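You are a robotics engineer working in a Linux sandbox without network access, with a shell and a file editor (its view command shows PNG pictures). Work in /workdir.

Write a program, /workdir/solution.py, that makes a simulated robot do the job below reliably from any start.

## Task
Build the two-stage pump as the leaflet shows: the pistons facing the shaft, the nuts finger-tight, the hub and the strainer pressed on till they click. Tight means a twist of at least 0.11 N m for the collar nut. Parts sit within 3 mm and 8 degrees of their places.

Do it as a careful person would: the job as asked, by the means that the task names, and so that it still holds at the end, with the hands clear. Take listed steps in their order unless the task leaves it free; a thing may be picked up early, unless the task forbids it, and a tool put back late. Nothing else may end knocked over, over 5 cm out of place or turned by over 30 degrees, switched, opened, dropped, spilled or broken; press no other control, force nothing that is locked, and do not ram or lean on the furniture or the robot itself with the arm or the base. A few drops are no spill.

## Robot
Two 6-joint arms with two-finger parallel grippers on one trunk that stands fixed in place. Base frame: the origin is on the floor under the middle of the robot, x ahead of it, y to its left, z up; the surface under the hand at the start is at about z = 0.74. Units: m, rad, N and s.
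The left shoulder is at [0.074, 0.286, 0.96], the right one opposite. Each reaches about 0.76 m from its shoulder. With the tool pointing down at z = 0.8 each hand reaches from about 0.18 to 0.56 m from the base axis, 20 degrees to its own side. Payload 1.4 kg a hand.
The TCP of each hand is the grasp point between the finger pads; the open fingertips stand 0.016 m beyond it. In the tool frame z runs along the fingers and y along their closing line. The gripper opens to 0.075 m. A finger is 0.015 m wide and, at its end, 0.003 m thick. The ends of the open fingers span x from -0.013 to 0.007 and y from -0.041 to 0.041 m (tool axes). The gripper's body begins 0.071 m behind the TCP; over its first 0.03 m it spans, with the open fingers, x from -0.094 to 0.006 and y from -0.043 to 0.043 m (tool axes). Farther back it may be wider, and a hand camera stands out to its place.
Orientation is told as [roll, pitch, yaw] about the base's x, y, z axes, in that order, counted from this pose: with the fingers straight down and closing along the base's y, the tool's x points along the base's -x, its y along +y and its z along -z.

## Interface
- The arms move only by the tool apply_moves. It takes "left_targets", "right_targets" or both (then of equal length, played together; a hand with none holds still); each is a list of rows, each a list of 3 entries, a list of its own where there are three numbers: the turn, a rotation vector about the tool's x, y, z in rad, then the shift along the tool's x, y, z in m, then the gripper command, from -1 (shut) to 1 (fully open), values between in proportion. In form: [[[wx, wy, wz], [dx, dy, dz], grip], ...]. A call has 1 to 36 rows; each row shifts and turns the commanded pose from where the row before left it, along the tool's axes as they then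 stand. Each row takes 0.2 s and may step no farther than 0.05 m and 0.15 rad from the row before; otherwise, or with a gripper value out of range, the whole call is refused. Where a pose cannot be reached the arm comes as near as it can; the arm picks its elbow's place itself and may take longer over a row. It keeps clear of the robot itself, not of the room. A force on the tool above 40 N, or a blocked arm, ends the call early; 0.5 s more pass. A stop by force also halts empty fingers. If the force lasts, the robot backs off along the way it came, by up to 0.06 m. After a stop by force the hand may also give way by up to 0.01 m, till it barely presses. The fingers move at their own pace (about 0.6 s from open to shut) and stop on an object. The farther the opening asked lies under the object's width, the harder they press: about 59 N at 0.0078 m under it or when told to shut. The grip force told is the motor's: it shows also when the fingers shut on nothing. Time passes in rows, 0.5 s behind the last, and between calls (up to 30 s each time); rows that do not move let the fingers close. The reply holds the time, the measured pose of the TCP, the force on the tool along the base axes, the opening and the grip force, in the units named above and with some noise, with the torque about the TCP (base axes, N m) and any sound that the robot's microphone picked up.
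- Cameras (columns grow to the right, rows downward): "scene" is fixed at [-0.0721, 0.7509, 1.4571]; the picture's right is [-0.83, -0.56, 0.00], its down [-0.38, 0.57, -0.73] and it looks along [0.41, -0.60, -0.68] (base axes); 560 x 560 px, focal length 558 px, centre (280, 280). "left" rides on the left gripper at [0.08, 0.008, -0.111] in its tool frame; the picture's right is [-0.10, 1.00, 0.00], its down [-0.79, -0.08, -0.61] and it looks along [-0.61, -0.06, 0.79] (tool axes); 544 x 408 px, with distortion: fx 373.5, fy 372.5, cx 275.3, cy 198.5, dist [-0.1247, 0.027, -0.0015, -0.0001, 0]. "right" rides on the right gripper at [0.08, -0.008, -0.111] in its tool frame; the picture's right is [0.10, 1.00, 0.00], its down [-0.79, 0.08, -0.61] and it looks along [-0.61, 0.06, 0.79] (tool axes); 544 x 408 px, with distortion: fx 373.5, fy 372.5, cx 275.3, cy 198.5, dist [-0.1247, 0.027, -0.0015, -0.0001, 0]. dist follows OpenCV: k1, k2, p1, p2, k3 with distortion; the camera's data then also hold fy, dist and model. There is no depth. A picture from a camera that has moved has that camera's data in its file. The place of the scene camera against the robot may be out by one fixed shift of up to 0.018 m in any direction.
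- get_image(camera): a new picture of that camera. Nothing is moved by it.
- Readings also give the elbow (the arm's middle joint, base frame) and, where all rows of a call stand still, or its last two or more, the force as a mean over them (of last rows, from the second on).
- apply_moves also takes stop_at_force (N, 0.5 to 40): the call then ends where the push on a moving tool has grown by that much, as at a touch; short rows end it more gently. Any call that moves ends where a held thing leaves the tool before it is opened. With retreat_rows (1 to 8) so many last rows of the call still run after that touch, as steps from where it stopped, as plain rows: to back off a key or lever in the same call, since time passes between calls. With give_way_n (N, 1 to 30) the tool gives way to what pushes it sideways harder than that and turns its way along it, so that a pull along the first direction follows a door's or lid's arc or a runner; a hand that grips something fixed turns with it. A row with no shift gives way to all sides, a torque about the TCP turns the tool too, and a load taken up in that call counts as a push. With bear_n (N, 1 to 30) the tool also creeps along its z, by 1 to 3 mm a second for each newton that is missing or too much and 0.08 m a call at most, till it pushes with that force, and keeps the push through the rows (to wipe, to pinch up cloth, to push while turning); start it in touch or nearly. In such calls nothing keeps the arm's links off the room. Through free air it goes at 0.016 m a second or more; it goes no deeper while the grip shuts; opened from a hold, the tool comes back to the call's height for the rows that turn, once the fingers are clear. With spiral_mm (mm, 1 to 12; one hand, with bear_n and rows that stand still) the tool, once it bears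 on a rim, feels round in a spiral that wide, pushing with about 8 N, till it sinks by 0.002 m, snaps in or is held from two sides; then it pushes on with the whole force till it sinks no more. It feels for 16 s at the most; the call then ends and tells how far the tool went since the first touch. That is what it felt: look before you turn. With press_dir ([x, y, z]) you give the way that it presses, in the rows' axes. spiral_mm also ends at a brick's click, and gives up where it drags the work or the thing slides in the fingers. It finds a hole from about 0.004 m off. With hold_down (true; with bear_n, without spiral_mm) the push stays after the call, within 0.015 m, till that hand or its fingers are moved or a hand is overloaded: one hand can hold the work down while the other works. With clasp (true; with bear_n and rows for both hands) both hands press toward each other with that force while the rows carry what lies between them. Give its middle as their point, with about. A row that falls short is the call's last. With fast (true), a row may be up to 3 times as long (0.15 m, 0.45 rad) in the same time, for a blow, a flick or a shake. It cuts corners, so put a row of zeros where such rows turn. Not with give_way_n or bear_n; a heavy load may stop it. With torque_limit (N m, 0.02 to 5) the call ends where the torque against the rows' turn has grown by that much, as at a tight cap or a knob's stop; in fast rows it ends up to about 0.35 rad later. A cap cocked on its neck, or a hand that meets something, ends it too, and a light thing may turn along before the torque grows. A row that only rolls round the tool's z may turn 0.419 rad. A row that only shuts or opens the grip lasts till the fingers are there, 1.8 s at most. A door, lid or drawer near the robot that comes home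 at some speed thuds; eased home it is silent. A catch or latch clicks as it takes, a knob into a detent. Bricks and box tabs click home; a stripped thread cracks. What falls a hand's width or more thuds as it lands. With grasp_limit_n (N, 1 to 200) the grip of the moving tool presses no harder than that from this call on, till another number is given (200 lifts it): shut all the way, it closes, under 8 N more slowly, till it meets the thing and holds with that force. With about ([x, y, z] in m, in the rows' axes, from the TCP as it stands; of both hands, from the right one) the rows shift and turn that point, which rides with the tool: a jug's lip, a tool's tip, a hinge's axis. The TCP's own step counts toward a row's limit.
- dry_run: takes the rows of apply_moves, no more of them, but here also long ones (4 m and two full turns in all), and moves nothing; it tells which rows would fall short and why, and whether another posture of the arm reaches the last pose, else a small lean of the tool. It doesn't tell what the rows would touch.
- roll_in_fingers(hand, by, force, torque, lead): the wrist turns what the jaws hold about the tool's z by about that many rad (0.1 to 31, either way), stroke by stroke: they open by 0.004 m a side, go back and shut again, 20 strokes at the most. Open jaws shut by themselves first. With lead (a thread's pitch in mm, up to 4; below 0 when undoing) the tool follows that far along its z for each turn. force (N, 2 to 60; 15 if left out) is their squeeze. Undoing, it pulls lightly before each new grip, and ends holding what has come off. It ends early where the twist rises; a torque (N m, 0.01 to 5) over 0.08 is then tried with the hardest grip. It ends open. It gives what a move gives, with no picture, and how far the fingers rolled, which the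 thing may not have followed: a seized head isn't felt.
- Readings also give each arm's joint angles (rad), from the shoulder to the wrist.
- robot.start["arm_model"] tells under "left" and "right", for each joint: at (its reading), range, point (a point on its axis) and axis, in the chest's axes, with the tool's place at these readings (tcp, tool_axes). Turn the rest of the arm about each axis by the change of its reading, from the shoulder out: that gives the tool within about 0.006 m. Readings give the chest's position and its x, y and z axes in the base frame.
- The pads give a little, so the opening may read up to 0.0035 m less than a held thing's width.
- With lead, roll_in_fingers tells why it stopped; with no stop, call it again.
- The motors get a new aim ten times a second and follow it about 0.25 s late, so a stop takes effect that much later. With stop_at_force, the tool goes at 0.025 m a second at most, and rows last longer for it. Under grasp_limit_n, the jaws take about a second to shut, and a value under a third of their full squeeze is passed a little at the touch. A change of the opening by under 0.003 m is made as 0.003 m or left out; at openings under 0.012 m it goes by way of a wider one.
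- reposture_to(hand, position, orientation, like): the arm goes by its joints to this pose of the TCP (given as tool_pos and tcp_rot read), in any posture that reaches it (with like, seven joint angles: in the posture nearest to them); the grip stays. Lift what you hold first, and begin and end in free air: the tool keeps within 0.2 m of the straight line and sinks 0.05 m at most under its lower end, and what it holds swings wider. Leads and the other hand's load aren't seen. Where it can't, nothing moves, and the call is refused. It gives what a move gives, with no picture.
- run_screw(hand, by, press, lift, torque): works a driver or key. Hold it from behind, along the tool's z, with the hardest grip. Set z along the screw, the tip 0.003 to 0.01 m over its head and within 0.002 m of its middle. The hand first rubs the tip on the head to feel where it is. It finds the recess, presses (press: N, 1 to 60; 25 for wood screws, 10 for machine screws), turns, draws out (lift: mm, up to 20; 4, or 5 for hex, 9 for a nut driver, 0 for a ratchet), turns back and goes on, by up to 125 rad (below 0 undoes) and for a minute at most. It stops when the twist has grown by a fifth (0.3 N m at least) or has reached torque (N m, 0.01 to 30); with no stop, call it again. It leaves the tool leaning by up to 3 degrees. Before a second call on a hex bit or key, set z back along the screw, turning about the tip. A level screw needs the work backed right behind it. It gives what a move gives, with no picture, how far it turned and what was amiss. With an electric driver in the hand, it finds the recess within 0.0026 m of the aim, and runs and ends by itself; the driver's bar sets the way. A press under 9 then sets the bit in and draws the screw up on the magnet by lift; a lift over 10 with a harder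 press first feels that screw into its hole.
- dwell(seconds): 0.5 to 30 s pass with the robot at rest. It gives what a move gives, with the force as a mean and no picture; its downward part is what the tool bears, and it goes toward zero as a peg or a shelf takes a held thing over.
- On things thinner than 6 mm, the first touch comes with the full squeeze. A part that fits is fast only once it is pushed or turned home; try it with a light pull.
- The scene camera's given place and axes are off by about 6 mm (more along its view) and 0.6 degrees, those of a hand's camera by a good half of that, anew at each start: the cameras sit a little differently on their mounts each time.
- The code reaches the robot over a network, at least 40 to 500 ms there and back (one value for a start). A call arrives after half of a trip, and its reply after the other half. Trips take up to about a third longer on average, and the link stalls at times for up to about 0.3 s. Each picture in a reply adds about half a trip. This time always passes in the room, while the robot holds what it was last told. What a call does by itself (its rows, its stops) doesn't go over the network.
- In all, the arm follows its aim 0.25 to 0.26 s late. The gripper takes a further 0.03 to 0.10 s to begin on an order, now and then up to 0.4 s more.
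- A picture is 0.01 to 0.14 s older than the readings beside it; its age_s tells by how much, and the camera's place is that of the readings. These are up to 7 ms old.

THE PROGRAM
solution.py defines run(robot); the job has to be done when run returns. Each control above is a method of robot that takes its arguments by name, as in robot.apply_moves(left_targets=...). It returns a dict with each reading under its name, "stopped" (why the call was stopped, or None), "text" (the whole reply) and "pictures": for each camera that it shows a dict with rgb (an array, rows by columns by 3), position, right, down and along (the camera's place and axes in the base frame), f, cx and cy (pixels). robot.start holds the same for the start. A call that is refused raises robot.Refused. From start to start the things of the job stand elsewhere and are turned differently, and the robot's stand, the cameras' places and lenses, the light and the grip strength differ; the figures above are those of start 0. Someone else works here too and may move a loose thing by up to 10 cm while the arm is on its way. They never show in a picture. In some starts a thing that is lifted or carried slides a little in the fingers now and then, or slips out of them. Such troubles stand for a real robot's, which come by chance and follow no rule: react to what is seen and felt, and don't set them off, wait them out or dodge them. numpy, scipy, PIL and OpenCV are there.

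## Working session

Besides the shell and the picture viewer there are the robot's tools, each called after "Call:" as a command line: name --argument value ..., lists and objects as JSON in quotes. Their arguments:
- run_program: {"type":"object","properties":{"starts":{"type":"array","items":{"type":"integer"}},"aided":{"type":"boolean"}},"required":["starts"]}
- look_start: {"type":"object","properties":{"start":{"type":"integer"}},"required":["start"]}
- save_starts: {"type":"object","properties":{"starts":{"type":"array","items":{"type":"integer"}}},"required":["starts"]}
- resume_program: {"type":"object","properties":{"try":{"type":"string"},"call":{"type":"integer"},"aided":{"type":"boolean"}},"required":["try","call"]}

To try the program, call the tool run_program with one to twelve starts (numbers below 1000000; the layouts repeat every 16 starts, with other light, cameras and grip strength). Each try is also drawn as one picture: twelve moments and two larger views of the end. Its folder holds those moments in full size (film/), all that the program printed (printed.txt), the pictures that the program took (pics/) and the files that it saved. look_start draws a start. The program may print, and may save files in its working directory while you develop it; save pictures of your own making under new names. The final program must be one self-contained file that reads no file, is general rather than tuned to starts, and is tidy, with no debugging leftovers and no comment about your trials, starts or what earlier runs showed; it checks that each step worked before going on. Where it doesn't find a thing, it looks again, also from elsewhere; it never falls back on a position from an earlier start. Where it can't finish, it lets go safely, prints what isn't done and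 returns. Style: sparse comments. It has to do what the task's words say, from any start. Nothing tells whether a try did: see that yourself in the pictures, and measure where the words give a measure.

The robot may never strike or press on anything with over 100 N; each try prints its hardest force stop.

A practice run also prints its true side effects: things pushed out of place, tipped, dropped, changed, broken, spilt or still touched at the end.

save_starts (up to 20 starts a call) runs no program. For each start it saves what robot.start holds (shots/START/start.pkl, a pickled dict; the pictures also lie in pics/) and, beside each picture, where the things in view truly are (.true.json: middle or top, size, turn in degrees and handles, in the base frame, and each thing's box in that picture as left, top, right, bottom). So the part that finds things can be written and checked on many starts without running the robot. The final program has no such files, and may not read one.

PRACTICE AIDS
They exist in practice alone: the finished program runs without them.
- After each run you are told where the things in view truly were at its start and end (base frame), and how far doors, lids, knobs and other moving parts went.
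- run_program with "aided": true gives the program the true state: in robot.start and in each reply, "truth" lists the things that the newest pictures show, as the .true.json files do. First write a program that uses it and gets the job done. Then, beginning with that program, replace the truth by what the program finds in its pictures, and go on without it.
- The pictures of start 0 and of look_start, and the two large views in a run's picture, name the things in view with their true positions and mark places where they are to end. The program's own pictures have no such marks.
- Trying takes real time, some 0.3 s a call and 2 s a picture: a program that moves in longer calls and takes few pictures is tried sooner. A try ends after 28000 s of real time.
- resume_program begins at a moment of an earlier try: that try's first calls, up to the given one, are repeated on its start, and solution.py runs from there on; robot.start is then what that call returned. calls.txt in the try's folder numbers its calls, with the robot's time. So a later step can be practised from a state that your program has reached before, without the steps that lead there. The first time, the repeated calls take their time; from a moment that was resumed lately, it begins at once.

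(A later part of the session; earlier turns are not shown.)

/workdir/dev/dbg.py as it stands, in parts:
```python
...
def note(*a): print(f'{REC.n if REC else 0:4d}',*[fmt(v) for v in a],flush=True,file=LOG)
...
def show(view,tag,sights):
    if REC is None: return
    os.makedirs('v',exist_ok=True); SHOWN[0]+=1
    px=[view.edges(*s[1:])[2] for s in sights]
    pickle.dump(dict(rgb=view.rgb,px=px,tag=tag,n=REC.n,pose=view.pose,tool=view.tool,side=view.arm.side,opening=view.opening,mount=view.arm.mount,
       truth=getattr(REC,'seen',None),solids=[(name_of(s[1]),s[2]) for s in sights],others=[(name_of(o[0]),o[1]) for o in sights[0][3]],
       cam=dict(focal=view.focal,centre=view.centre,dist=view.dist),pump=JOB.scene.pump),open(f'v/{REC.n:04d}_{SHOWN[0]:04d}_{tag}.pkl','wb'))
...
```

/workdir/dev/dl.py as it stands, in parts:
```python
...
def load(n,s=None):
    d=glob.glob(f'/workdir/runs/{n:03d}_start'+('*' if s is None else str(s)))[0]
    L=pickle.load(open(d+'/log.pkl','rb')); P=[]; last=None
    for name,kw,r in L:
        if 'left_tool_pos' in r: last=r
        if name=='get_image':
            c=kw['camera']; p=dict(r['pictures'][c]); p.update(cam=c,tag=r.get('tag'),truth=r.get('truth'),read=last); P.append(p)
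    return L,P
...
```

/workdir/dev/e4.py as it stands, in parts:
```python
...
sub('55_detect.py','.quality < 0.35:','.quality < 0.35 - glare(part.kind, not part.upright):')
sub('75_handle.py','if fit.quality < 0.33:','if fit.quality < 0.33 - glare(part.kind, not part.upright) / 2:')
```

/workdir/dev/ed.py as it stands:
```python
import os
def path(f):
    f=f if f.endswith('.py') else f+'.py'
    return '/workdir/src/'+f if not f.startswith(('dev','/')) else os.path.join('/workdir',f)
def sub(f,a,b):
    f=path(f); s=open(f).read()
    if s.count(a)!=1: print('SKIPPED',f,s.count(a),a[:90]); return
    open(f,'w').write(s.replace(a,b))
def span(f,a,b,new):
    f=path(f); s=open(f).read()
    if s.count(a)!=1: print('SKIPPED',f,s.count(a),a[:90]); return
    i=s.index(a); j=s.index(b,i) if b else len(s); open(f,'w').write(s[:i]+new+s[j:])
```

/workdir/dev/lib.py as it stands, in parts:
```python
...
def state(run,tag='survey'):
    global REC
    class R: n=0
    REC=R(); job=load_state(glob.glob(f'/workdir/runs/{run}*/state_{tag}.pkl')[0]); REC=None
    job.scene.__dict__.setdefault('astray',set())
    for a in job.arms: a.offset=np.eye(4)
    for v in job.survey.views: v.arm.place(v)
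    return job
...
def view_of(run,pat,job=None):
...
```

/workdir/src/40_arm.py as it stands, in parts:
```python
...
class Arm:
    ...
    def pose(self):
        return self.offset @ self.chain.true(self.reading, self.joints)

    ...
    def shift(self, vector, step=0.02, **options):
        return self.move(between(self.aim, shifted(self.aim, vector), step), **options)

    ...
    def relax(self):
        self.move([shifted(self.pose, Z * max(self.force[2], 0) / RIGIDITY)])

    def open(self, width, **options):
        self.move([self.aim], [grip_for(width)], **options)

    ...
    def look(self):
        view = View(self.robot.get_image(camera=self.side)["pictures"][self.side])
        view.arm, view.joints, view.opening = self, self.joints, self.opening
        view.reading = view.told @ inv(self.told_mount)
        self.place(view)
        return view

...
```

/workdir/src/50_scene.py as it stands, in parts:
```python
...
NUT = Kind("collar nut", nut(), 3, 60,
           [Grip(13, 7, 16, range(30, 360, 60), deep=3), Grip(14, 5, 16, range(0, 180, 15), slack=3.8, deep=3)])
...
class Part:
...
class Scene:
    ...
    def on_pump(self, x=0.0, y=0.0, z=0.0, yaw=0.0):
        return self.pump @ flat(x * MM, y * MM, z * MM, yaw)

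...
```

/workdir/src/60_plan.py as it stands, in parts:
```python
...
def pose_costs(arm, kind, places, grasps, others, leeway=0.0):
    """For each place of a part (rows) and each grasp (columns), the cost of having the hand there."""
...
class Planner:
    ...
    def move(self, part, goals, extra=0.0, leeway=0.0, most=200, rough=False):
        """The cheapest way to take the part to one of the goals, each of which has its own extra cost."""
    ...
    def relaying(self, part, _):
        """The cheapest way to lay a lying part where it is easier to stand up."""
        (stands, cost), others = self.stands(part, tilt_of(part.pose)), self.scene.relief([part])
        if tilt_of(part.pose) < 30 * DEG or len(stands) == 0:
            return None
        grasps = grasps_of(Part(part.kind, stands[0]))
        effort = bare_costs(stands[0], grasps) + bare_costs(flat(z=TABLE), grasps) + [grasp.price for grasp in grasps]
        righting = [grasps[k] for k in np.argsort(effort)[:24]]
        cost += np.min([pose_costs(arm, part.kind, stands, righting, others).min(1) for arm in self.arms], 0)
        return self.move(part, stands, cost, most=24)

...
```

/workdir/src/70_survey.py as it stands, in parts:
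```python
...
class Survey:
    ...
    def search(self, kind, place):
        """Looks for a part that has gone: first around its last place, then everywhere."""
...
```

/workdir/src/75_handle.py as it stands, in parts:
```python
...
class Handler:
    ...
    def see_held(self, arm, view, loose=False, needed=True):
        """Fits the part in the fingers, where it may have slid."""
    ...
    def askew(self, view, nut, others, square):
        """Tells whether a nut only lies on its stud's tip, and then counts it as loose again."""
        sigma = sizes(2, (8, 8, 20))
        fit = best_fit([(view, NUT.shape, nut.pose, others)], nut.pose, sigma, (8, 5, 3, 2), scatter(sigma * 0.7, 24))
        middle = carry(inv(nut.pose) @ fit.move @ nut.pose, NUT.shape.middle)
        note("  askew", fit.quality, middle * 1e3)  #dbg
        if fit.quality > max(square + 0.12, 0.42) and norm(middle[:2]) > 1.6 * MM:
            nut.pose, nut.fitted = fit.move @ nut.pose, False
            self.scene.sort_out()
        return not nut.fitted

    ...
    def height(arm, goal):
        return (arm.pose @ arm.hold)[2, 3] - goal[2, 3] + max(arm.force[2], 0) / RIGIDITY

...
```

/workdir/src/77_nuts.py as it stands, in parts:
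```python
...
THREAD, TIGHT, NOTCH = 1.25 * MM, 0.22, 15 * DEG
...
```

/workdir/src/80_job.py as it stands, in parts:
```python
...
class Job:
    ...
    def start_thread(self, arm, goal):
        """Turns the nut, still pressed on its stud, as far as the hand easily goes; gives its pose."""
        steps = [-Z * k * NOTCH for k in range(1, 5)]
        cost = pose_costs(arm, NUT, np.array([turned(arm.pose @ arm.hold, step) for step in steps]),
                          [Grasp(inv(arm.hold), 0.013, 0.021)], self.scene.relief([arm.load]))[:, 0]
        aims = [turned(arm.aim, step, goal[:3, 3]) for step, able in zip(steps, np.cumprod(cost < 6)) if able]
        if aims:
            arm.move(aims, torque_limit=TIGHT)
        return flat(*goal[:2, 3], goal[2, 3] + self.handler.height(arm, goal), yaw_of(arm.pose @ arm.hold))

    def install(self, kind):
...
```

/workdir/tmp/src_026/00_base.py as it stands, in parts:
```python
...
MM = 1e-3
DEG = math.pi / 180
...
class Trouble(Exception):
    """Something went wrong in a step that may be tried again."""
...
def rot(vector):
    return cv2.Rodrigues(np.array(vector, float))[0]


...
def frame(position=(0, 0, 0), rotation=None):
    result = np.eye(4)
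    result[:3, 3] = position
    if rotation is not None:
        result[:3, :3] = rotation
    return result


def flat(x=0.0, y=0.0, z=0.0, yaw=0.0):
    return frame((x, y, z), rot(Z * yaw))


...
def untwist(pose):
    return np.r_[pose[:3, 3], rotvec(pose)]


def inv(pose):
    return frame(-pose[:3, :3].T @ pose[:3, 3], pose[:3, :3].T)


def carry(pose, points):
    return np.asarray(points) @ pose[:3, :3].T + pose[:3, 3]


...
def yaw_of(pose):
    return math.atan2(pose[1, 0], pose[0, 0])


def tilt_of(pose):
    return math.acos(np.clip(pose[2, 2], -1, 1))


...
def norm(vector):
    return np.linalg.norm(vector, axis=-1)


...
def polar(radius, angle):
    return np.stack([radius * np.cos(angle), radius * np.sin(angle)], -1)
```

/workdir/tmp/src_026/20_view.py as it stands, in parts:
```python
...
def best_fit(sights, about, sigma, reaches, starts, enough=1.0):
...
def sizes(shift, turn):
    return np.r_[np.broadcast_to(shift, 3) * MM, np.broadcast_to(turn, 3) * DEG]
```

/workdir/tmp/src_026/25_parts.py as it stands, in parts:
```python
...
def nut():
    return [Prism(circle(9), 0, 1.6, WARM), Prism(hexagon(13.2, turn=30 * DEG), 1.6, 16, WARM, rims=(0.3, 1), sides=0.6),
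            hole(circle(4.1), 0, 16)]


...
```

View /workdir/tmp/v.png

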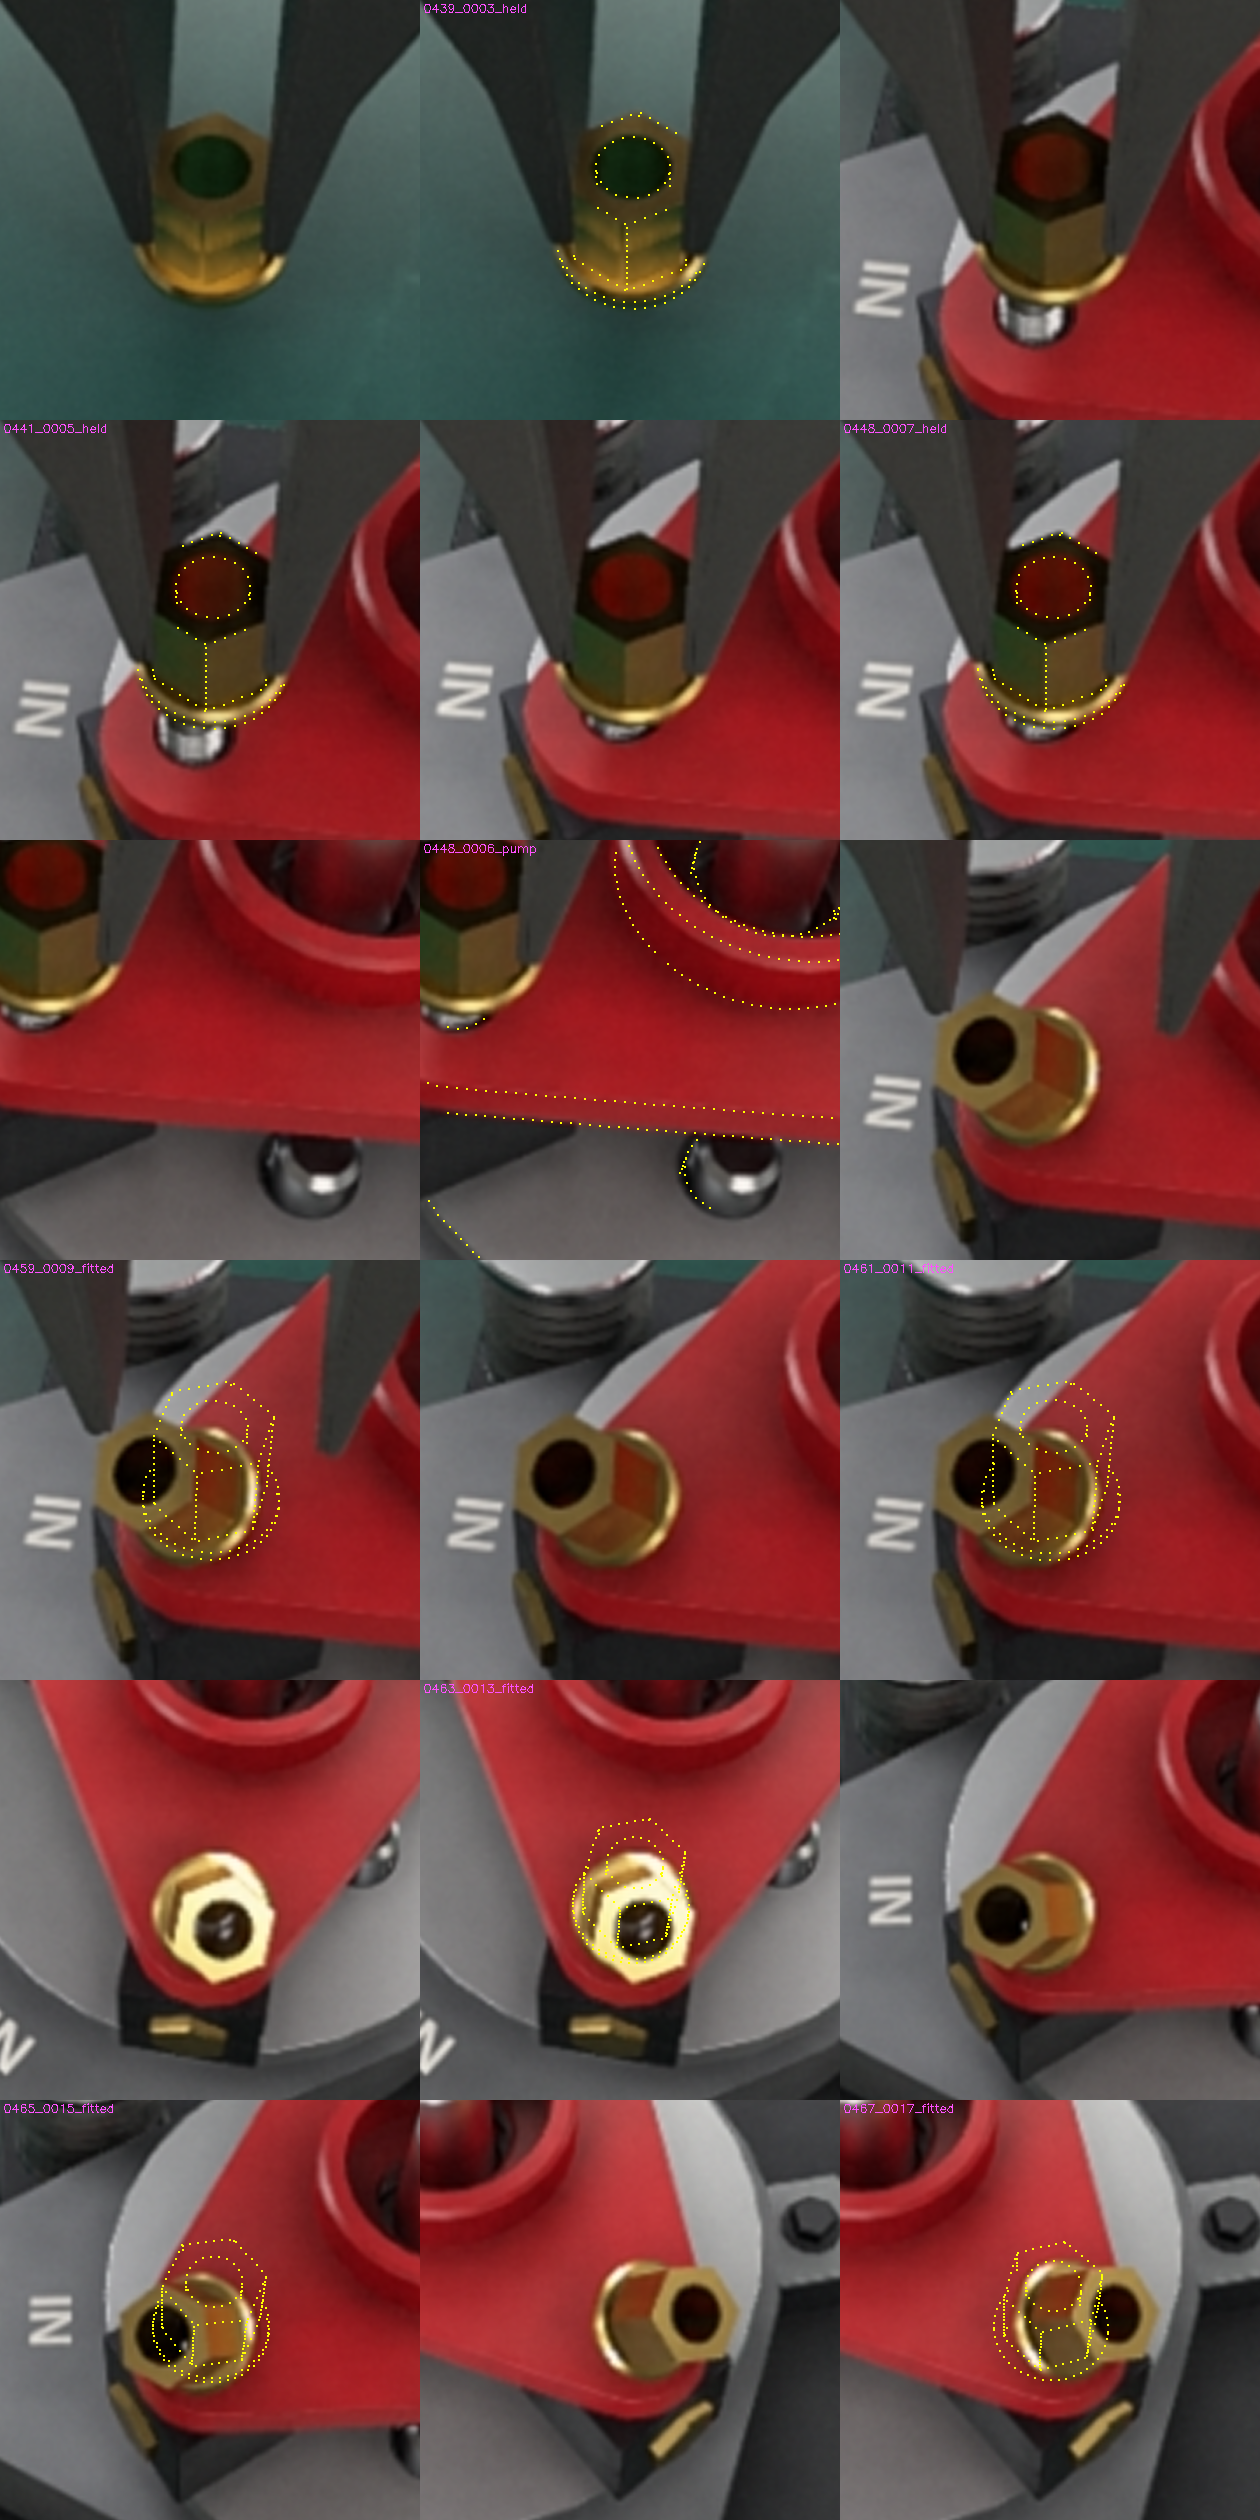

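```bash
cd /workdir && python - <<'P'
import glob,re
for f in sorted(glob.glob('runs/*/log.txt')):
    L=open(f).read().split('\n'); C={}
    for l in open(f.replace('log.txt','mycalls.txt')):
        if l[0].isdigit(): C[int(l.split()[0])]=l
    for i,l in enumerate(L):
        if 'spanner' in l and 'press' in L[i-1]:
            n=int(L[i-1].split()[0]); nxt=[x for x in L[i:i+4] if 'fitted collar' in x]
            def short(c):
                m=re.search(r'rows (\d+).*\| (\[.*?\]) (\[.*?\]) (\[.*?\]) op (\S+) \|(.*)',c); return m.group(1),m.group(2),m.group(3),m.group(4),m.group(6).strip()[:80]
            print(f.split('/')[1],L[i-1].strip()[:75],'|',(nxt[0].split('nut')[1][:7]+nxt[0].split('[')[2][:18]) if nxt else '')
            a,b=short(C[n]),short(C[n+1]); print('      ',a[1],a[4],'->',b)
P
```

```text
021_start14 425   press 6.34 [0.1 0.8 -5.8 1.8 2.8 2.3] [1.2 -0.6 5.6] |  0.683 40.8 -23.6 92.5 0.
       [0.4367, 0.0717, 0.857]  -> ('8', '[0.4387, 0.0744, 0.8561]', '[-2.4, -0.6, 4.4]', '[0.06, -0.05, 0.04]', '')
021_start14 481   press 5.77 [0.3 -0.1 -5.2 -4.1 2.8 -2.7] [1.5 1.8 5.9] |  0.584 -40.7 -24.0 92.0 0
       [0.3619, 0.0622, 0.8545]  -> ('8', '[0.362, 0.0658, 0.854]', '[-2.8, -3.4, 3.4]', '[0.07, -0.08, 0.06]', '')
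021_start14 539   press 7.47 [0.9 1.4 -6.8 0.1 -1.7 -1.6] [0.7 0.4 6.4] |  0.564 -0.1 47.1 92.6 -0.
       [0.4026, 0.132, 0.8523]  -> ('1', '[0.4043, 0.1347, 0.8523]', '[1.1, -0.8, 3.9]', '[0.04, 0.13, 0.03]', '')
022_start0 420   press 6.25 [-1.2 1.2 -5.6 6.7 14.0 -2.4] [1.8 -0.7 6.8] |  0.629 40.8 -23.6 93.5 0.
       [0.4865, 0.0768, 0.8565]  -> ('8', '[0.4905, 0.0796, 0.8562]', '[-4.4, 1.7, 2.7]', '[-0.1, -0.1, -0.02]', '')
022_start0 485   press 5.72 [-0.7 -1.5 -5.0 -6.2 3.5 1.5] [1.2 1.6 6.9] |  0.601 -40.7 -23.4 93.4 0
       [0.4074, 0.083, 0.855]  -> ('6', '[0.4067, 0.0834, 0.8544]', '[-2.3, -4.3, 3.4]', '[0.04, 0.12, 0.03]', '')
022_start0 552   press 7.29 [-1.8 -1.4 -6.7 -6.8 8.0 -1.2] [0.1 0.3 6.1] |  0.585 0.0 47.0 94.0 -0.0
       [0.4439, 0.1504, 0.8578]  -> ('4', '[0.4415, 0.1532, 0.8576]', '[-3.5, -5.4, 2.6]', '[0.27, -0.2, 0.02]', '')
026_start6 411   press 7.06 [1.4 -0.4 -6.5 0.2 -0.6 -2.0] [1.7 -1.6 6.0] |  0.533 41.1 -23.2 93.6 -0
       [0.5357, 0.0328, 0.8517]  -> ('2', '[0.5394, 0.0324, 0.8508]', '[-0.4, 0.5, 1.6]', '[-0.05, 0.13, 0.01]', '')
026_start6 475   press 7.11 [1.4 1.0 -6.7 0.6 -3.7 -2.6] [-1.4 -1.4 4.0] |  0.574 -40.6 -23.3 93.5 -
       [0.4543, 0.0168, 0.8537]  -> ('8', '[0.4584, 0.0231, 0.8541]', '[0.4, -0.3, 4.0]', '[-0.07, 0.07, 0.01]', '')
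026_start6 528   press 6.59 [-0.7 -2.9 -6.3 -14.1 12.4 -1.2] [-2.6 -2.5 2.5] |  0.584 -0.0 47.4 93.6 -0.
       [0.496, 0.0908, 0.8505]  -> ('2', '[0.4965, 0.0916, 0.8508]', '[-4.0, -3.4, 3.2]', '[0.04, 0.03, 0.04]', '')
026_start8 386   press 6.15 [0.5 -0.3 -5.6 -0.6 -3.5 1.7] [-2.0 -0.4 5.2] |  0.652 41.2 -24.0 93.1 0.
       [0.5355, 0.1317, 0.8528]  -> ('8', '[0.5403, 0.133, 0.8535]', '[4.3, -0.8, 5.9]', '[0.14, 0.29, 0.07]', '')
026_start8 446   press 5.43 [-2.3 -0.5 -4.6 -9.8 12.4 1.1] [1.6 0.2 8.6] |  0.628 -40.3 -24.3 93.1 0
       [0.4612, 0.1184, 0.8499]  -> ('2', '[0.4609, 0.1188, 0.8503]', '[-1.7, -1.0, 4.0]', '[-0.03, 0.08, 0.08]', '')
026_start9 400   press 5.17 [-0.9 0.5 -4.6 0.9 7.4 0.9] [-1.0 1.4 5.4] |  0.591 40.9 -23.7 93.8 0.
       [0.4888, 0.0752, 0.8547]  -> ('8', '[0.4907, 0.0747, 0.8547]', '[-5.3, 1.9, 1.0]', '[-0.08, -0.12, 0.01]', '')
026_start9 447   press 7.25 [-0.4 0.6 -6.8 0.0 2.5 1.6] [-0.1 0.3 4.9] |  0.619 -40.6 -23.7 94.0 0
       [0.4079, 0.0749, 0.8555]  -> ('8', '[0.4088, 0.0745, 0.8546]', '[3.7, -2.9, 5.7]', '[0.17, 0.19, 0.06]', '')
026_start9 496   press 5.04 [-1.6 1.0 -4.3 3.2 10.6 0.1] [-2.3 1.2 7.0] |  0.601 0.1 47.0 94.2 0.0 
       [0.4459, 0.147, 0.8538]  -> ('8', '[0.45, 0.1491, 0.8545]', '[-2.0, 1.9, 4.5]', '[-0.14, 0.04, 0.03]', '')
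027_start15 400   press 6.26 [-0.5 -1.1 -5.5 -5.1 4.0 -1.2] [3.1 1.0 7.8] |  0.637 40.7 -23.5 92.9 0.
       [0.4904, -0.076, 0.855]  -> ('8', '[0.4906, -0.0753, 0.8546]', '[-4.4, -1.5, 2.4]', '[0.01, -0.1, 0.05]', '')
027_start15 450   press 5.83 [0.5 -0.2 -5.4 2.3 6.8 -0.2] [-1.9 -2.5 4.1] |  0.255 -40.8 -23.5 91.8 -
       [0.4088, -0.0744, 0.8518]  -> ('8', '[0.4098, -0.0756, 0.8535]', '[1.5, 0.5, 7.8]', '[0.02, -0.03, 0.05]', '')
027_start7 471   press 5.66 [-0.2 0.6 -5.1 -4.2 4.4 1.8] [3.0 1.4 5.5] |  0.604 40.6 -23.4 92.9 0.
       [0.5424, -0.0699, 0.8572]  -> ('4', '[0.5413, -0.0705, 0.8575]', '[-5.5, -3.2, 1.4]', '[-0.01, -0.14, 0.06]', '')
027_start7 535   press 4.83 [0.6 0.4 -4.3 -4.7 -0.3 3.5] [0.5 1.3 5.4] |  0.596 -41.1 -23.5 92.7 0
       [0.4629, -0.0702, 0.8556]  -> ('8', '[0.4617, -0.0717, 0.8547]', '[1.8, 2.1, 7.7]', '[0.02, 0.11, 0.08]', '')
027_start7 604   press 5.81 [-0.3 -0.2 -5.2 -5.4 1.4 3.1] [1.1 1.7 6.1] |  0.677 0.0 47.0 92.9 -0.0
       [0.5014, -0.0022, 0.8555]  -> ('4', '[0.4991, -0.0005, 0.8557]', '[-3.8, -2.9, 2.0]', '[0.01, 0.01, 0.01]', '')
032_start15 453   press 5.28 [1.2 0.8 -4.6 7.4 2.8 -3.1] [0.1 0.1 6.5] |  0.123 -40.7 -23.5 89.3 -
       [0.4079, -0.0748, 0.8529]  -> ('8', '[0.4083, -0.0758, 0.8549]', '[-3.1, -1.9, 4.1]', '[-0.01, -0.05, 0.0]', '')
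```

```bash
cd /workdir/dev && python - <<'P'
from ed import *
sub('40_arm','''    def open(self, width, **options):''','''    def tug(self):
        """Pulls lightly upward and gives in again; tells whether what the hand holds is fast."""
        self.relax()
        start = self.aim
        low = self.pose[2, 3]
        self.shift(Z * 5.5 * MM)
        rise = self.pose[2, 3] - low
        note("  tug", rise * 1e3, self.force, self.opening * 1e3)  #dbg
        if rise < 2.2 * MM:
            self.move([start])
        return rise < 2.2 * MM

    def open(self, width, **options):''')
sub('80_job','''        return flat(*goal[:2, 3], goal[2, 3] + self.handler.height(arm, goal), yaw_of(arm.pose @ arm.hold))
''','''        pose = flat(*goal[:2, 3], goal[2, 3] + self.handler.height(arm, goal), yaw_of(arm.pose @ arm.hold))
        show(arm.look(), "turned", [(None, NUT.shape, pose, ())]) if 0 else arm.look()  #dbg
        if not arm.tug():
            arm.shift(Z * 0.012)
            self.handler.see_held(arm, arm.look(), needed=False)
            raise Trouble("the nut hasn't taken the thread")
        return pose
''')
sub('80_job','''        steps = [-Z * k * NOTCH for k in range(1, 5)]
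''','''        steps = [-Z * k * NOTCH for k in range(1, 5)]
        arm.look()  #dbg
''')
sub('60_plan','''        cost += np.min([pose_costs(arm, part.kind, stands, righting, others).min(1) for arm in self.arms], 0)''',
'''        cost += np.min([pose_costs(arm, part.kind, stands, righting, others).min(1, initial=np.inf) for arm in self.arms], 0)''')
P
cd ..; ./mk dbg -r 027_start15:9 -s 11
```

```text
027_start15 [' 428 STATE 9 real 934 s sim 751\n']
2806 lines
```

Call:
resume_program --try "027_start15" --call 428

```text
start 15: the program ran to its end; ended at 1034 s after 165 calls; force stops 0; side effects: none; picture: runs/033_start15/film.png
truly, at the start (base frame, m): drive shaft middle [0.422, -0.229, 0.753], turned -22.0 degrees; idler gear middle [0.634, 0.028, 0.761], turned -23.0 degrees; port plate middle [0.331, 0.332, 0.749], turned 59.0 degrees; eccentric bearing middle [0.387, -0.48, 0.747], turned -78.0 degrees; piston element middle [0.392, -0.324, 0.753], turned 169.0 degrees; piston element middle [0.505, -0.295, 0.753], turned 113.0 degrees; piston element middle [0.44, -0.377, 0.753], turned 146.0 degrees; bearing carrier middle [0.498, 0.297, 0.749], turned 123.0 degrees; shaft bearing middle [0.587, -0.173, 0.745], turned 146.0 degrees; bronze spacer middle [0.612, -0.298, 0.745], turned -60.0 degrees; drive spider middle [0.337, -0.156, 0.745], turned 94.0 degrees; collar nut middle [0.285, -0.086, 0.748], turned 145.0 degrees; collar nut middle [0.303, -0.29, 0.748], turned -83.0 degrees; collar nut middle [0.548, -0.081, 0.748], turned -25.0 degrees; coupling hub middle [0.484, -0.209, 0.752], turned -34.0 degrees; suction strainer middle [0.388, 0.008, 0.776], turned 109.0 degrees
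truly, at the end (base frame, m): drive shaft middle [0.45, -0.05, 0.811], turned 126.0 degrees; port plate middle [0.45, -0.05, 0.793], turned -90.0 degrees; piston element middle [0.413, -0.071, 0.805], turned -150.0 degrees; piston element middle [0.45, -0.008, 0.805], turned 90.0 degrees; bearing carrier middle [0.44, -0.056, 0.828], turned 30.0 degrees; shaft bearing middle [0.587, -0.173, 0.745], turned 146.0 degrees; bronze spacer middle [0.612, -0.298, 0.745], turned -60.0 degrees; drive spider middle [0.339, -0.156, 0.745], turned 94.0 degrees; collar nut middle [0.491, -0.073, 0.834], turned -4.0 degrees; collar nut middle [0.409, -0.073, 0.834], turned -124.0 degrees; collar nut middle [0.45, -0.003, 0.834], turned -125.0 degrees; coupling hub middle [0.484, -0.209, 0.752], turned -34.0 degrees; suction strainer middle [0.388, 0.008, 0.776], turned 109.0 degrees
The pump is built.
```

```bash
cd /workdir && cut -c1-200 runs/033_start15/log.txt | grep -v -E " pump |pull|spun"; n=$(grep -m1 ' press ' runs/033_start15/log.txt | awk '{print $1}'); grep -E "^($n|$((n+1))|$((n+2))|$((n+3))|$((n+4))|$((n+5))|$((n+6))|$((n+7))|$((n+8))) " runs/033_start15/mycalls.txt | cut -c1-250
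```

```text
 428 collar nut right 0.37 True tool [0.000 0.000] [0.305 -0.296 0.748] 13
 430   seen drive spider collar nut [-0.3 0.6 0.0 -0.0 -0.0 7.4]
 432   part 0.573 0.518 136 [0.1 1.6 -0.3 -0.0 -0.0 16.6]
 439   closed 12 13 0 [0.3 0.2 0.4 1.8 -3.7 -2.6] [-0.300 0.100 1.200]
 441   held 0.441 88.3 [-0.335 0.055 0.012 -0.051 -1.080 0.452] wide 0.458 [-0.9 0.0 0.9 -0.1 -18.1 2.8]
 443   held 0.477 88.8 [-0.1 0.1 0.1 0.3 0.2 -4.2] wide 0.496 [-0.2 0.0 0.3 0.1 -9.2 -11.9]
 443   align [-1.0 -0.5 0.7 -4.8 15.7 -5.8]
 449   held 0.488 88.8 [-0.1 -0.0 0.1 0.2 -0.1 -3.3] wide 0.495 [0.0 -0.1 0.0 -0.3 -16.6 -13.4]
 449   align [-0.1 -1.4 0.5 -2.7 2.1 1.2]
 454   held 0.494 88.8 [-0.179 0.042 0.178 0.348 1.074 -1.019] wide 0.51 [-0.6 0.0 0.9 0.9 4.5 0.6]
 454   align [1.6 1.6 1.5 3.6 -3.4 -1.4]
 459   held 0.491 88.8 [-0.033 0.002 0.142 0.370 -0.048 0.319] wide 0.497 [-0.3 -0.0 0.7 0.9 -6.8 1.0]
 459   align [-0.8 0.1 -0.9 -1.5 2.5 0.0]
 461   press 4.96 [0.7 -1.1 -4.4 -0.5 -3.4 -1.0] [1.8 1.5 6.0] 
 466   tug 0.77 [-6.8 -2.4 -8.1] 12
 470 spanner right 0.238 180 pitch 6.98
 472   fitted collar nut 0.604 130 [-0.1 0.2 1.8 -0.0 -0.0 4.7] [-41.0 -23.5 92.8 -0.0 -0.0 1054.3]
 482   fitted collar nut 0.59 129 [-0.2 0.1 -2.2 -0.0 -0.0 528.6] [-41.2 -23.6 90.6 -0.0 -0.0 1582.9]
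 486   fitted collar nut 0.61 128 [-0.0 0.1 -2.5 -0.0 -0.0 10.5] [-41.3 -23.6 88.1 -0.0 -0.0 1593.3]
 494   fitted collar nut 0.642 132 [-0.1 -0.1 -1.0 0.0 -0.0 434.6] [-41.2 -23.7 87.1 -0.0 -0.0 2027.9]
 495   tight True 1.08
 495 STATE 10 real 137 s sim 869
 495 collar nut right 5.42 False tool [13.5 -12.9] [0.553 -0.088 0.748] 13
 497   seen shaft bearing collar nut [-0.2 -0.1 -0.0 0.0 -0.0 -53.4]
 497 collar nut right 5.73 False tool [13.9 -0.0] [0.553 -0.088 0.748] 14
 499   seen shaft bearing collar nut [0.1 -0.4 0.0 0.0 -0.0 -4.5]
 501   part 0.66 0.572 115 [-0.2 0.1 0.1 -0.0 -0.0 36.0]
 508   closed 12 14 0 [-1.5 -0.1 -1.4 2.9 -1.2 4.5] [4.0 2.3 0.2]
 510   held 0.618 95.1 [1.5 0.1 1.6 -0.3 -2.3 4.5] wide 0.678 [0.7 0.3 2.3 -16.9 -23.3 139.2]
 512   held 0.673 94.5 [-0.1 -0.0 0.1 -0.2 -0.9 8.2] wide 0.686 [-0.5 0.0 0.5 0.2 -10.0 30.2]
 514   down -0.252
 517 collar nut right 0.708 True tool [13.9 -0.0] [0.422 -0.281 0.748] 13
 519   seen collar nut bronze spacer [0.7 -0.5 0.0 -0.0 -0.0 90.7]
 521   part 0.691 0.624 132 [-0.9 -0.1 -0.3 0.0 -0.0 33.7]
 528   closed 12 13 0 [0.3 0.1 0.6 1.2 4.0 -1.6] [-0.500 -0.500 0.200]
 530   held 0.694 85.2 [0.0 0.1 0.1 0.2 -2.8 0.9] wide 0.698 [-0.2 0.2 0.3 0.5 -19.5 2.4]
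 532   held 0.703 85.2 [-0.0 0.0 -0.0 0.0 -2.3 4.6] wide 0.707 [-0.1 0.0 0.1 -0.0 -15.9 11.7]
 532   align [2.4 -1.3 -3.0 -0.2 4.7 -15.2]
 537   held 0.699 85.3 [-0.0 0.0 0.0 -0.1 -1.8 2.8] wide 0.7 [-0.2 -0.0 0.1 -0.2 -13.0 6.3]
 537   align [-1.0 -0.2 0.9 1.4 3.9 -4.2]
 543   held 0.661 86.8 [-0.088 -0.042 0.033 -0.209 -1.142 0.473] wide 0.668 [-0.3 -0.1 0.2 -0.5 -10.2 2.2]
 543   align [0.9 1.3 2.6 2.2 -1.9 1.1]
 548   held 0.691 86.8 [-0.083 0.018 0.057 -0.008 -1.145 0.992] wide 0.695 [-0.3 0.0 0.3 0.1 -9.7 3.8]
 548   align [-1.2 -0.6 -2.4 -4.2 6.8 -0.0]
 553   held 0.682 86.8 [-0.079 -0.020 0.068 -0.115 -0.782 -0.178] wide 0.68 [-0.3 -0.0 0.3 -0.3 -6.8 0.2]
 553   align [-0.7 -0.8 -0.0 -1.9 -1.6 -0.5]
 558   press 6.36 [0.2 -1.7 -5.8 -7.0 5.9 -0.9] [1.5 1.2 5.1] 
 563   tug 0.779 [-2.9 -2.7 -6.2] 12
 567 spanner right 0.988 120 pitch 19.6
 569   fitted collar nut 0.625 133 [-0.1 0.0 1.8 0.0 -0.0 -14.5] [-0.1 47.0 93.6 0.0 -0.0 0.8]
 576   fitted collar nut 0.627 120 [-0.0 0.0 -2.7 0.0 -0.0 27.0] [-0.1 47.1 90.9 0.0 -0.0 27.8]
 580   fitted collar nut 0.677 113 [0.1 0.0 -2.6 0.0 0.0 -2.0] [-0.0 47.1 88.3 0.0 -0.0 25.8]
 590   fitted collar nut 0.708 104 [-0.1 0.2 -1.9 -0.0 -0.0 -103.1] [-0.2 47.3 86.4 0.0 -0.0 -77.3]
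 591   tight True 0.371
 591 STATE 11 real 314 s sim 1.03e+03
461 apply_moves right rows 8 {'bear_n': 6, 'press_dir': [-0.0061, -0.01048, 0.99993]} cpu 0.01 wall 1.93 sim 2.3 | [0.4084, -0.0716, 0.8521] [1.8, 1.5, 6.0] [0.06, 0.03, 0.05] op 0.012 |  
462 get_image  rows 0 {'camera': 'right'} cpu 0.00 wall 0.91 sim 0.0 | None None None op None |  
463 apply_moves right rows 8 {'torque_limit': 0.22} cpu 0.05 wall 2.59 sim 2.8 | [0.4114, -0.0734, 0.8542] [3.4, 1.6, 4.5] [-0.01, 0.02, 0.05] op 0.012 |  
464 get_image  rows 0 {'camera': 'right'} cpu 0.00 wall 1.25 sim 0.0 | None None None op None |  
465 apply_moves right rows 1 {} cpu 0.01 wall 1.10 sim 1.1 | [0.4112, -0.0735, 0.8547] [4.8, 2.7, 2.8] [-0.17, 0.19, -0.01] op 0.012 |  
466 apply_moves right rows 1 {} cpu 0.01 wall 1.12 sim 0.9 | [0.4114, -0.0739, 0.8555] [-6.8, -2.4, -8.1] [0.06, -0.12, -0.03] op 0.012 |  
467 apply_moves right rows 1 {} cpu 0.00 wall 1.23 sim 0.8 | [0.4116, -0.0735, 0.8546] [4.1, 3.2, 2.8] [-0.17, 0.15, -0.05] op 0.012 |  
468 apply_moves right rows 1 {} cpu 0.00 wall 0.92 sim 0.9 | [0.4116, -0.0735, 0.8547] [2.8, 3.1, 3.2] [-0.08, 0.1, -0.02] op 0.012 |  
469 apply_moves right rows 1 {} cpu 0.00 wall 0.72 sim 1.4 | [0.4114, -0.0737, 0.8542] [0.7, 0.4, -0.3] [0.03, 0.02, 0.02] op 0.0199 |  
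```

```bash
cd /workdir/dev && sed -n 95,183p ../src/20_view.py && cat t42.py
```

```text
        length = np.minimum(length * norm(points - self.pose[:3, 3]) / self.focal[0], 1)
        return index, points, pixels, normals, shape.weights[index] * length

    def crossings(self, pixels, normals, reach):
        """Offsets and strengths of the picture's edges that lie across each normal."""
        offsets = np.arange(-reach - 0.5, reach + 0.6, 0.5)
        grid = (pixels[:, None] + normals[:, None] * offsets[:, None]).astype(np.float32)
        gx, gy = (cv2.remap(slope, grid, None, cv2.INTER_LINEAR) for slope in self.slopes)
        across = ((gx * normals[:, :1, None] + gy * normals[:, 1:, None]) ** 2).mean(2)
        power = np.sqrt(across)
        left, middle, right = power[:, :-2], power[:, 1:-1], power[:, 2:]
        aligned = (across / ((gx ** 2 + gy ** 2).mean(2) + 1e-6))[:, 1:-1] ** 2
        strength = (middle > left) & (middle >= right) & self.shows(grid[:, 1:-1], 1)
        strength = strength * aligned * middle ** 2 / (middle ** 2 + 5.0 ** 2)
        return offsets[1:-1] + 0.25 * (left - right) / np.minimum(left - 2 * middle + right, -1e-6), strength


class Fit:
    """The pose at which some shapes lie on the edges of the pictures.

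    Each sight is (view, shape, pose, others). All poses are moved alike: by `move`, a twist in the frame `about`
    whose expected size is `sigma`.
    """

    def __init__(self, sights, about, sigma, reaches=(6, 3, 2), start=None):
        sigma = np.maximum(sigma, 1e-7)
        prior = np.diag(sigma ** -2.0)
        state = np.zeros(6) if start is None else np.array(start, float)
        self.quality, self.weakest, self.count, self.info = 0.0, 0.0, 0.0, np.zeros((6, 6))
        for reach in reaches:
            rows = [row for row in (self._rows(sight, about, state, reach) for sight in sights) if row]
            if not rows:
                break
            jacobian, offsets, strength, weight, normals = (np.concatenate(column) for column in zip(*rows))
            step = np.zeros(6)
            for blur in np.geomspace(reach * 0.55, max(0.6, reach * 0.2), 7):
                pull = strength * np.exp(-0.5 * ((offsets - (jacobian @ step)[:, None]) / blur) ** 2)
                total = pull.sum(1)
                aim = (pull * offsets).sum(1) / (total + 1e-9)
                trust = weight * total / (total + 0.25) / (1.5 + blur) ** 2
                self.info = jacobian.T @ (jacobian * trust[:, None])
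                step = np.linalg.solve(self.info + prior, jacobian.T @ (trust * aim) - prior @ state)
            state = state + step
            match = (strength * np.exp(-0.5 * (offsets - (jacobian @ step)[:, None]) ** 2 / 0.9 ** 2)).max(1)
            self.count = weight.sum()
            self.quality = (weight * match).sum() / (self.count + 5)
            shares = weight * (polar(1.0, np.arange(6) * math.pi / 6) @ normals.T) ** 4
            self.weakest = (shares @ match / (shares.sum(1) + 2)).min()
        self.state = state
        self.spread = np.sqrt(np.diag(np.linalg.inv(self.info + prior)))
        self.move = about @ twist(state) @ inv(about)

    @staticmethod
    def _rows(sight, about, state, reach):
        view, shape, pose, others = sight
        moved = about @ twist(state)
        move = moved @ inv(about)
        _, points, pixels, normals, weight = view.edges(shape, move @ pose, others)
        if len(points) == 0:
            return None
        axes = about[:3, :3].T
        nudges = [np.broadcast_to(axis, points.shape) for axis in axes]
        nudges += [np.cross(axis, points - moved[:3, 3]) for axis in axes]
        jacobian = np.stack([((view.pixels(points + 1e-5 * nudge) - pixels) * normals).sum(1) * 1e5
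                             for nudge in nudges], 1)
        return (jacobian, *view.crossings(pixels, normals, reach), weight, normals)


def layer_of(normals):
    return np.round(np.arctan2(normals[..., 1], normals[..., 0]) * 8 / math.pi).astype(int) % 8


def best_fit(sights, about, sigma, reaches, starts, enough=1.0):
    best = None
    for start in starts:
        fit = Fit(sights, about, sigma, reaches, start)
        if best is None or fit.quality > best.quality:
            best = fit
        if best.quality > enough:
            break
    return best


def scatter(sigma, count):
    return np.vstack([np.zeros(6), np.random.default_rng(0).normal(0, sigma, (count - 1, 6))])


def sizes(shift, turn):
    return np.r_[np.broadcast_to(shift, 3) * MM, np.broadcast_to(turn, 3) * DEG]
from lib import *
run=sys.argv[1]; job=state(run,sys.argv[2]); sc=job.scene
for pat in sys.argv[3:]:
    v=view_of(run,pat+'*fitted*',job); d=pickle.load(open(glob.glob(f'/workdir/runs/{run}*/v/{pat}*fitted*')[0],'rb'))
    pose=d['solids'][0][1].copy(); pose[2,3]=sc.on_pump(z=92.5)[2,3]
    sg=sizes((2,2,2),(8,8,20))
    f=best_fit([(v,NUT.shape,pose,[])],pose,sg,(8,5,3,2),scatter(sg*.7,40))
    p=f.move@pose; print(pat,round(f.quality,2),untwist(inv(sc.pump)@p)[:3]*1e3,'axis',p[:2,2]/DEG)
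```

```bash
cd /workdir/dev && python - <<'P'
from ed import *
span('75_handle','''        """Tells whether a nut only lies''','''            nut.pose, nut.fitted = fit.move''','''        """Tells whether a nut only hangs on its stud's tip, and then counts it as loose again."""
        tip = frame(np.r_[nut.pose[:2, 3], self.scene.on_pump(z=95)[2, 3]])
        pose = flat(*tip[:2, 3], tip[2, 3] - 2.5 * MM)
        starts = [untwist(frame(rotation=rot(np.r_[polar(tilt * DEG, way), 0]) @ rot(Z * spin * DEG)))
                  for tilt in (9, 26) for way in turns(45) for spin in (-15, 15)]
        fit = best_fit([(view, NUT.shape, pose, others)], tip, sizes(1.5, (25, 25, 30)), (8, 5, 3, 2), starts)
        middle = carry(inv(pose) @ fit.move @ pose, NUT.shape.middle)
        note("  askew", fit.quality, middle * 1e3, tilt_of(fit.move @ pose) / DEG)  #dbg
        if fit.quality > max(square + 0.12, 0.42) and norm(middle[:2]) > 1.6 * MM:
''')
sub('75_handle','nut.pose, nut.fitted = fit.move @ nut.pose, False','nut.pose, nut.fitted = fit.move @ pose, False')
sub('80_job','steps = [-Z * k * NOTCH for k in range(1, 5)]\n        arm.look()  #dbg\n','steps = [-Z * k * NOTCH for k in range(1, 9)]\n')
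sub('80_job','''        show(arm.look(), "turned", [(None, NUT.shape, pose, ())]) if 0 else arm.look()  #dbg
''','')
P
cat > t44.py <<'P'
from lib import *
import lib
for run,tag,pats in (('027_start15','9',None),('032_start15',None,None),('033_start15',None,None)):
    job=state('027_start15','9'); sc=job.scene
    for f in sorted(glob.glob(f'/workdir/runs/{run}/v/*fitted*')):
        d=pickle.load(open(f,'rb'))
        if d['solids'][0][0]!='S:collar nut' or d['n']<428: continue
        v=view_of(run,os.path.basename(f),job); nut=Part(NUT,d['solids'][0][1].copy()); nut.fitted=True; t=time.time()
        print(run,end=' '); r=job.handler.askew(v,nut,[],0.2); print('    ',r,'%.1f s'%(time.time()-t))
P
python t44.py 2>&1 | paste - - | cut -c1-150
```

```text
027_start15    0   askew 0.589 [-1.7 -1.5 7.4] 7.02	     True 0.3 s
027_start15    0   askew 0.61 [-1.9 -1.4 7.3] 7.35	     True 0.3 s
027_start15    0   askew 0.609 [-1.4 -2.5 7.7] 5.41	     True 0.3 s
027_start15    0   askew 0.584 [-2.0 -1.6 7.2] 6.95	     True 0.3 s
027_start15    0   askew 0.644 [-2.0 -1.7 7.3] 7.13	     True 0.3 s
027_start15    0   askew 0.641 [-1.4 -2.4 7.7] 5.12	     True 0.3 s
027_start15    0   askew 0.598 [-2.0 -1.8 7.4] 6.75	     True 0.3 s
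027_start15    0   askew 0.634 [-2.0 -1.7 7.4] 6.99	     True 0.3 s
027_start15    0   askew 0.61 [-1.5 -2.4 7.8] 5.22	     True 0.3 s
027_start15    0   askew 0.587 [-2.1 -1.7 7.4] 6.51	     True 0.3 s
027_start15    0   askew 0.643 [-2.0 -1.6 7.4] 7.25	     True 0.3 s
027_start15    0   askew 0.632 [-1.5 -2.3 7.6] 4.94	     True 0.3 s
027_start15    0   askew 0.59 [-2.1 -1.4 7.6] 6.01	     True 0.3 s
027_start15    0   askew 0.632 [-1.9 -1.1 7.3] 7.65	     True 0.3 s
027_start15    0   askew 0.636 [-1.5 -2.3 7.8] 5.51	     True 0.3 s
027_start15    0   askew 0.624 [-2.1 -1.4 7.5] 6.1	     True 0.3 s
032_start15    0   askew 0.36 [-4.5 -2.9 6.4] 24	     False 0.3 s
032_start15    0   askew 0.388 [-3.7 -3.6 6.2] 23.4	     False 0.3 s
032_start15    0   askew 0.443 [-3.4 -2.6 6.5] 16.8	     True 0.3 s
032_start15    0   askew 0.502 [-3.6 -3.7 6.5] 22.3	     True 0.3 s
032_start15    0   askew 0.376 [-3.7 -3.8 6.8] 19.6	     False 0.3 s
033_start15    0   askew 0.603 [-0.1 0.3 8.1] 1.09	     False 0.3 s
033_start15    0   askew 0.578 [0.2 -0.3 6.6] 0.722	     False 0.3 s
033_start15    0   askew 0.553 [0.7 -1.0 5.4] 2.2	     False 0.3 s
033_start15    0   askew 0.591 [-1.5 -0.7 5.0] 3.75	     True 0.3 s
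033_start15    0   askew 0.64 [-0.1 0.8 8.5] 1.23	     False 0.3 s
033_start15    0   askew 0.633 [-0.0 0.1 6.4] 1.02	     False 0.3 s
033_start15    0   askew 0.471 [0.0 -1.3 7.1] 11.6	     False 0.3 s
033_start15    0   askew 0.5 [-2.1 -0.9 5.9] 12.9	     True 0.3 s
```

```bash
cd /workdir && ./mk dbg
```

```text
2807 lines
```

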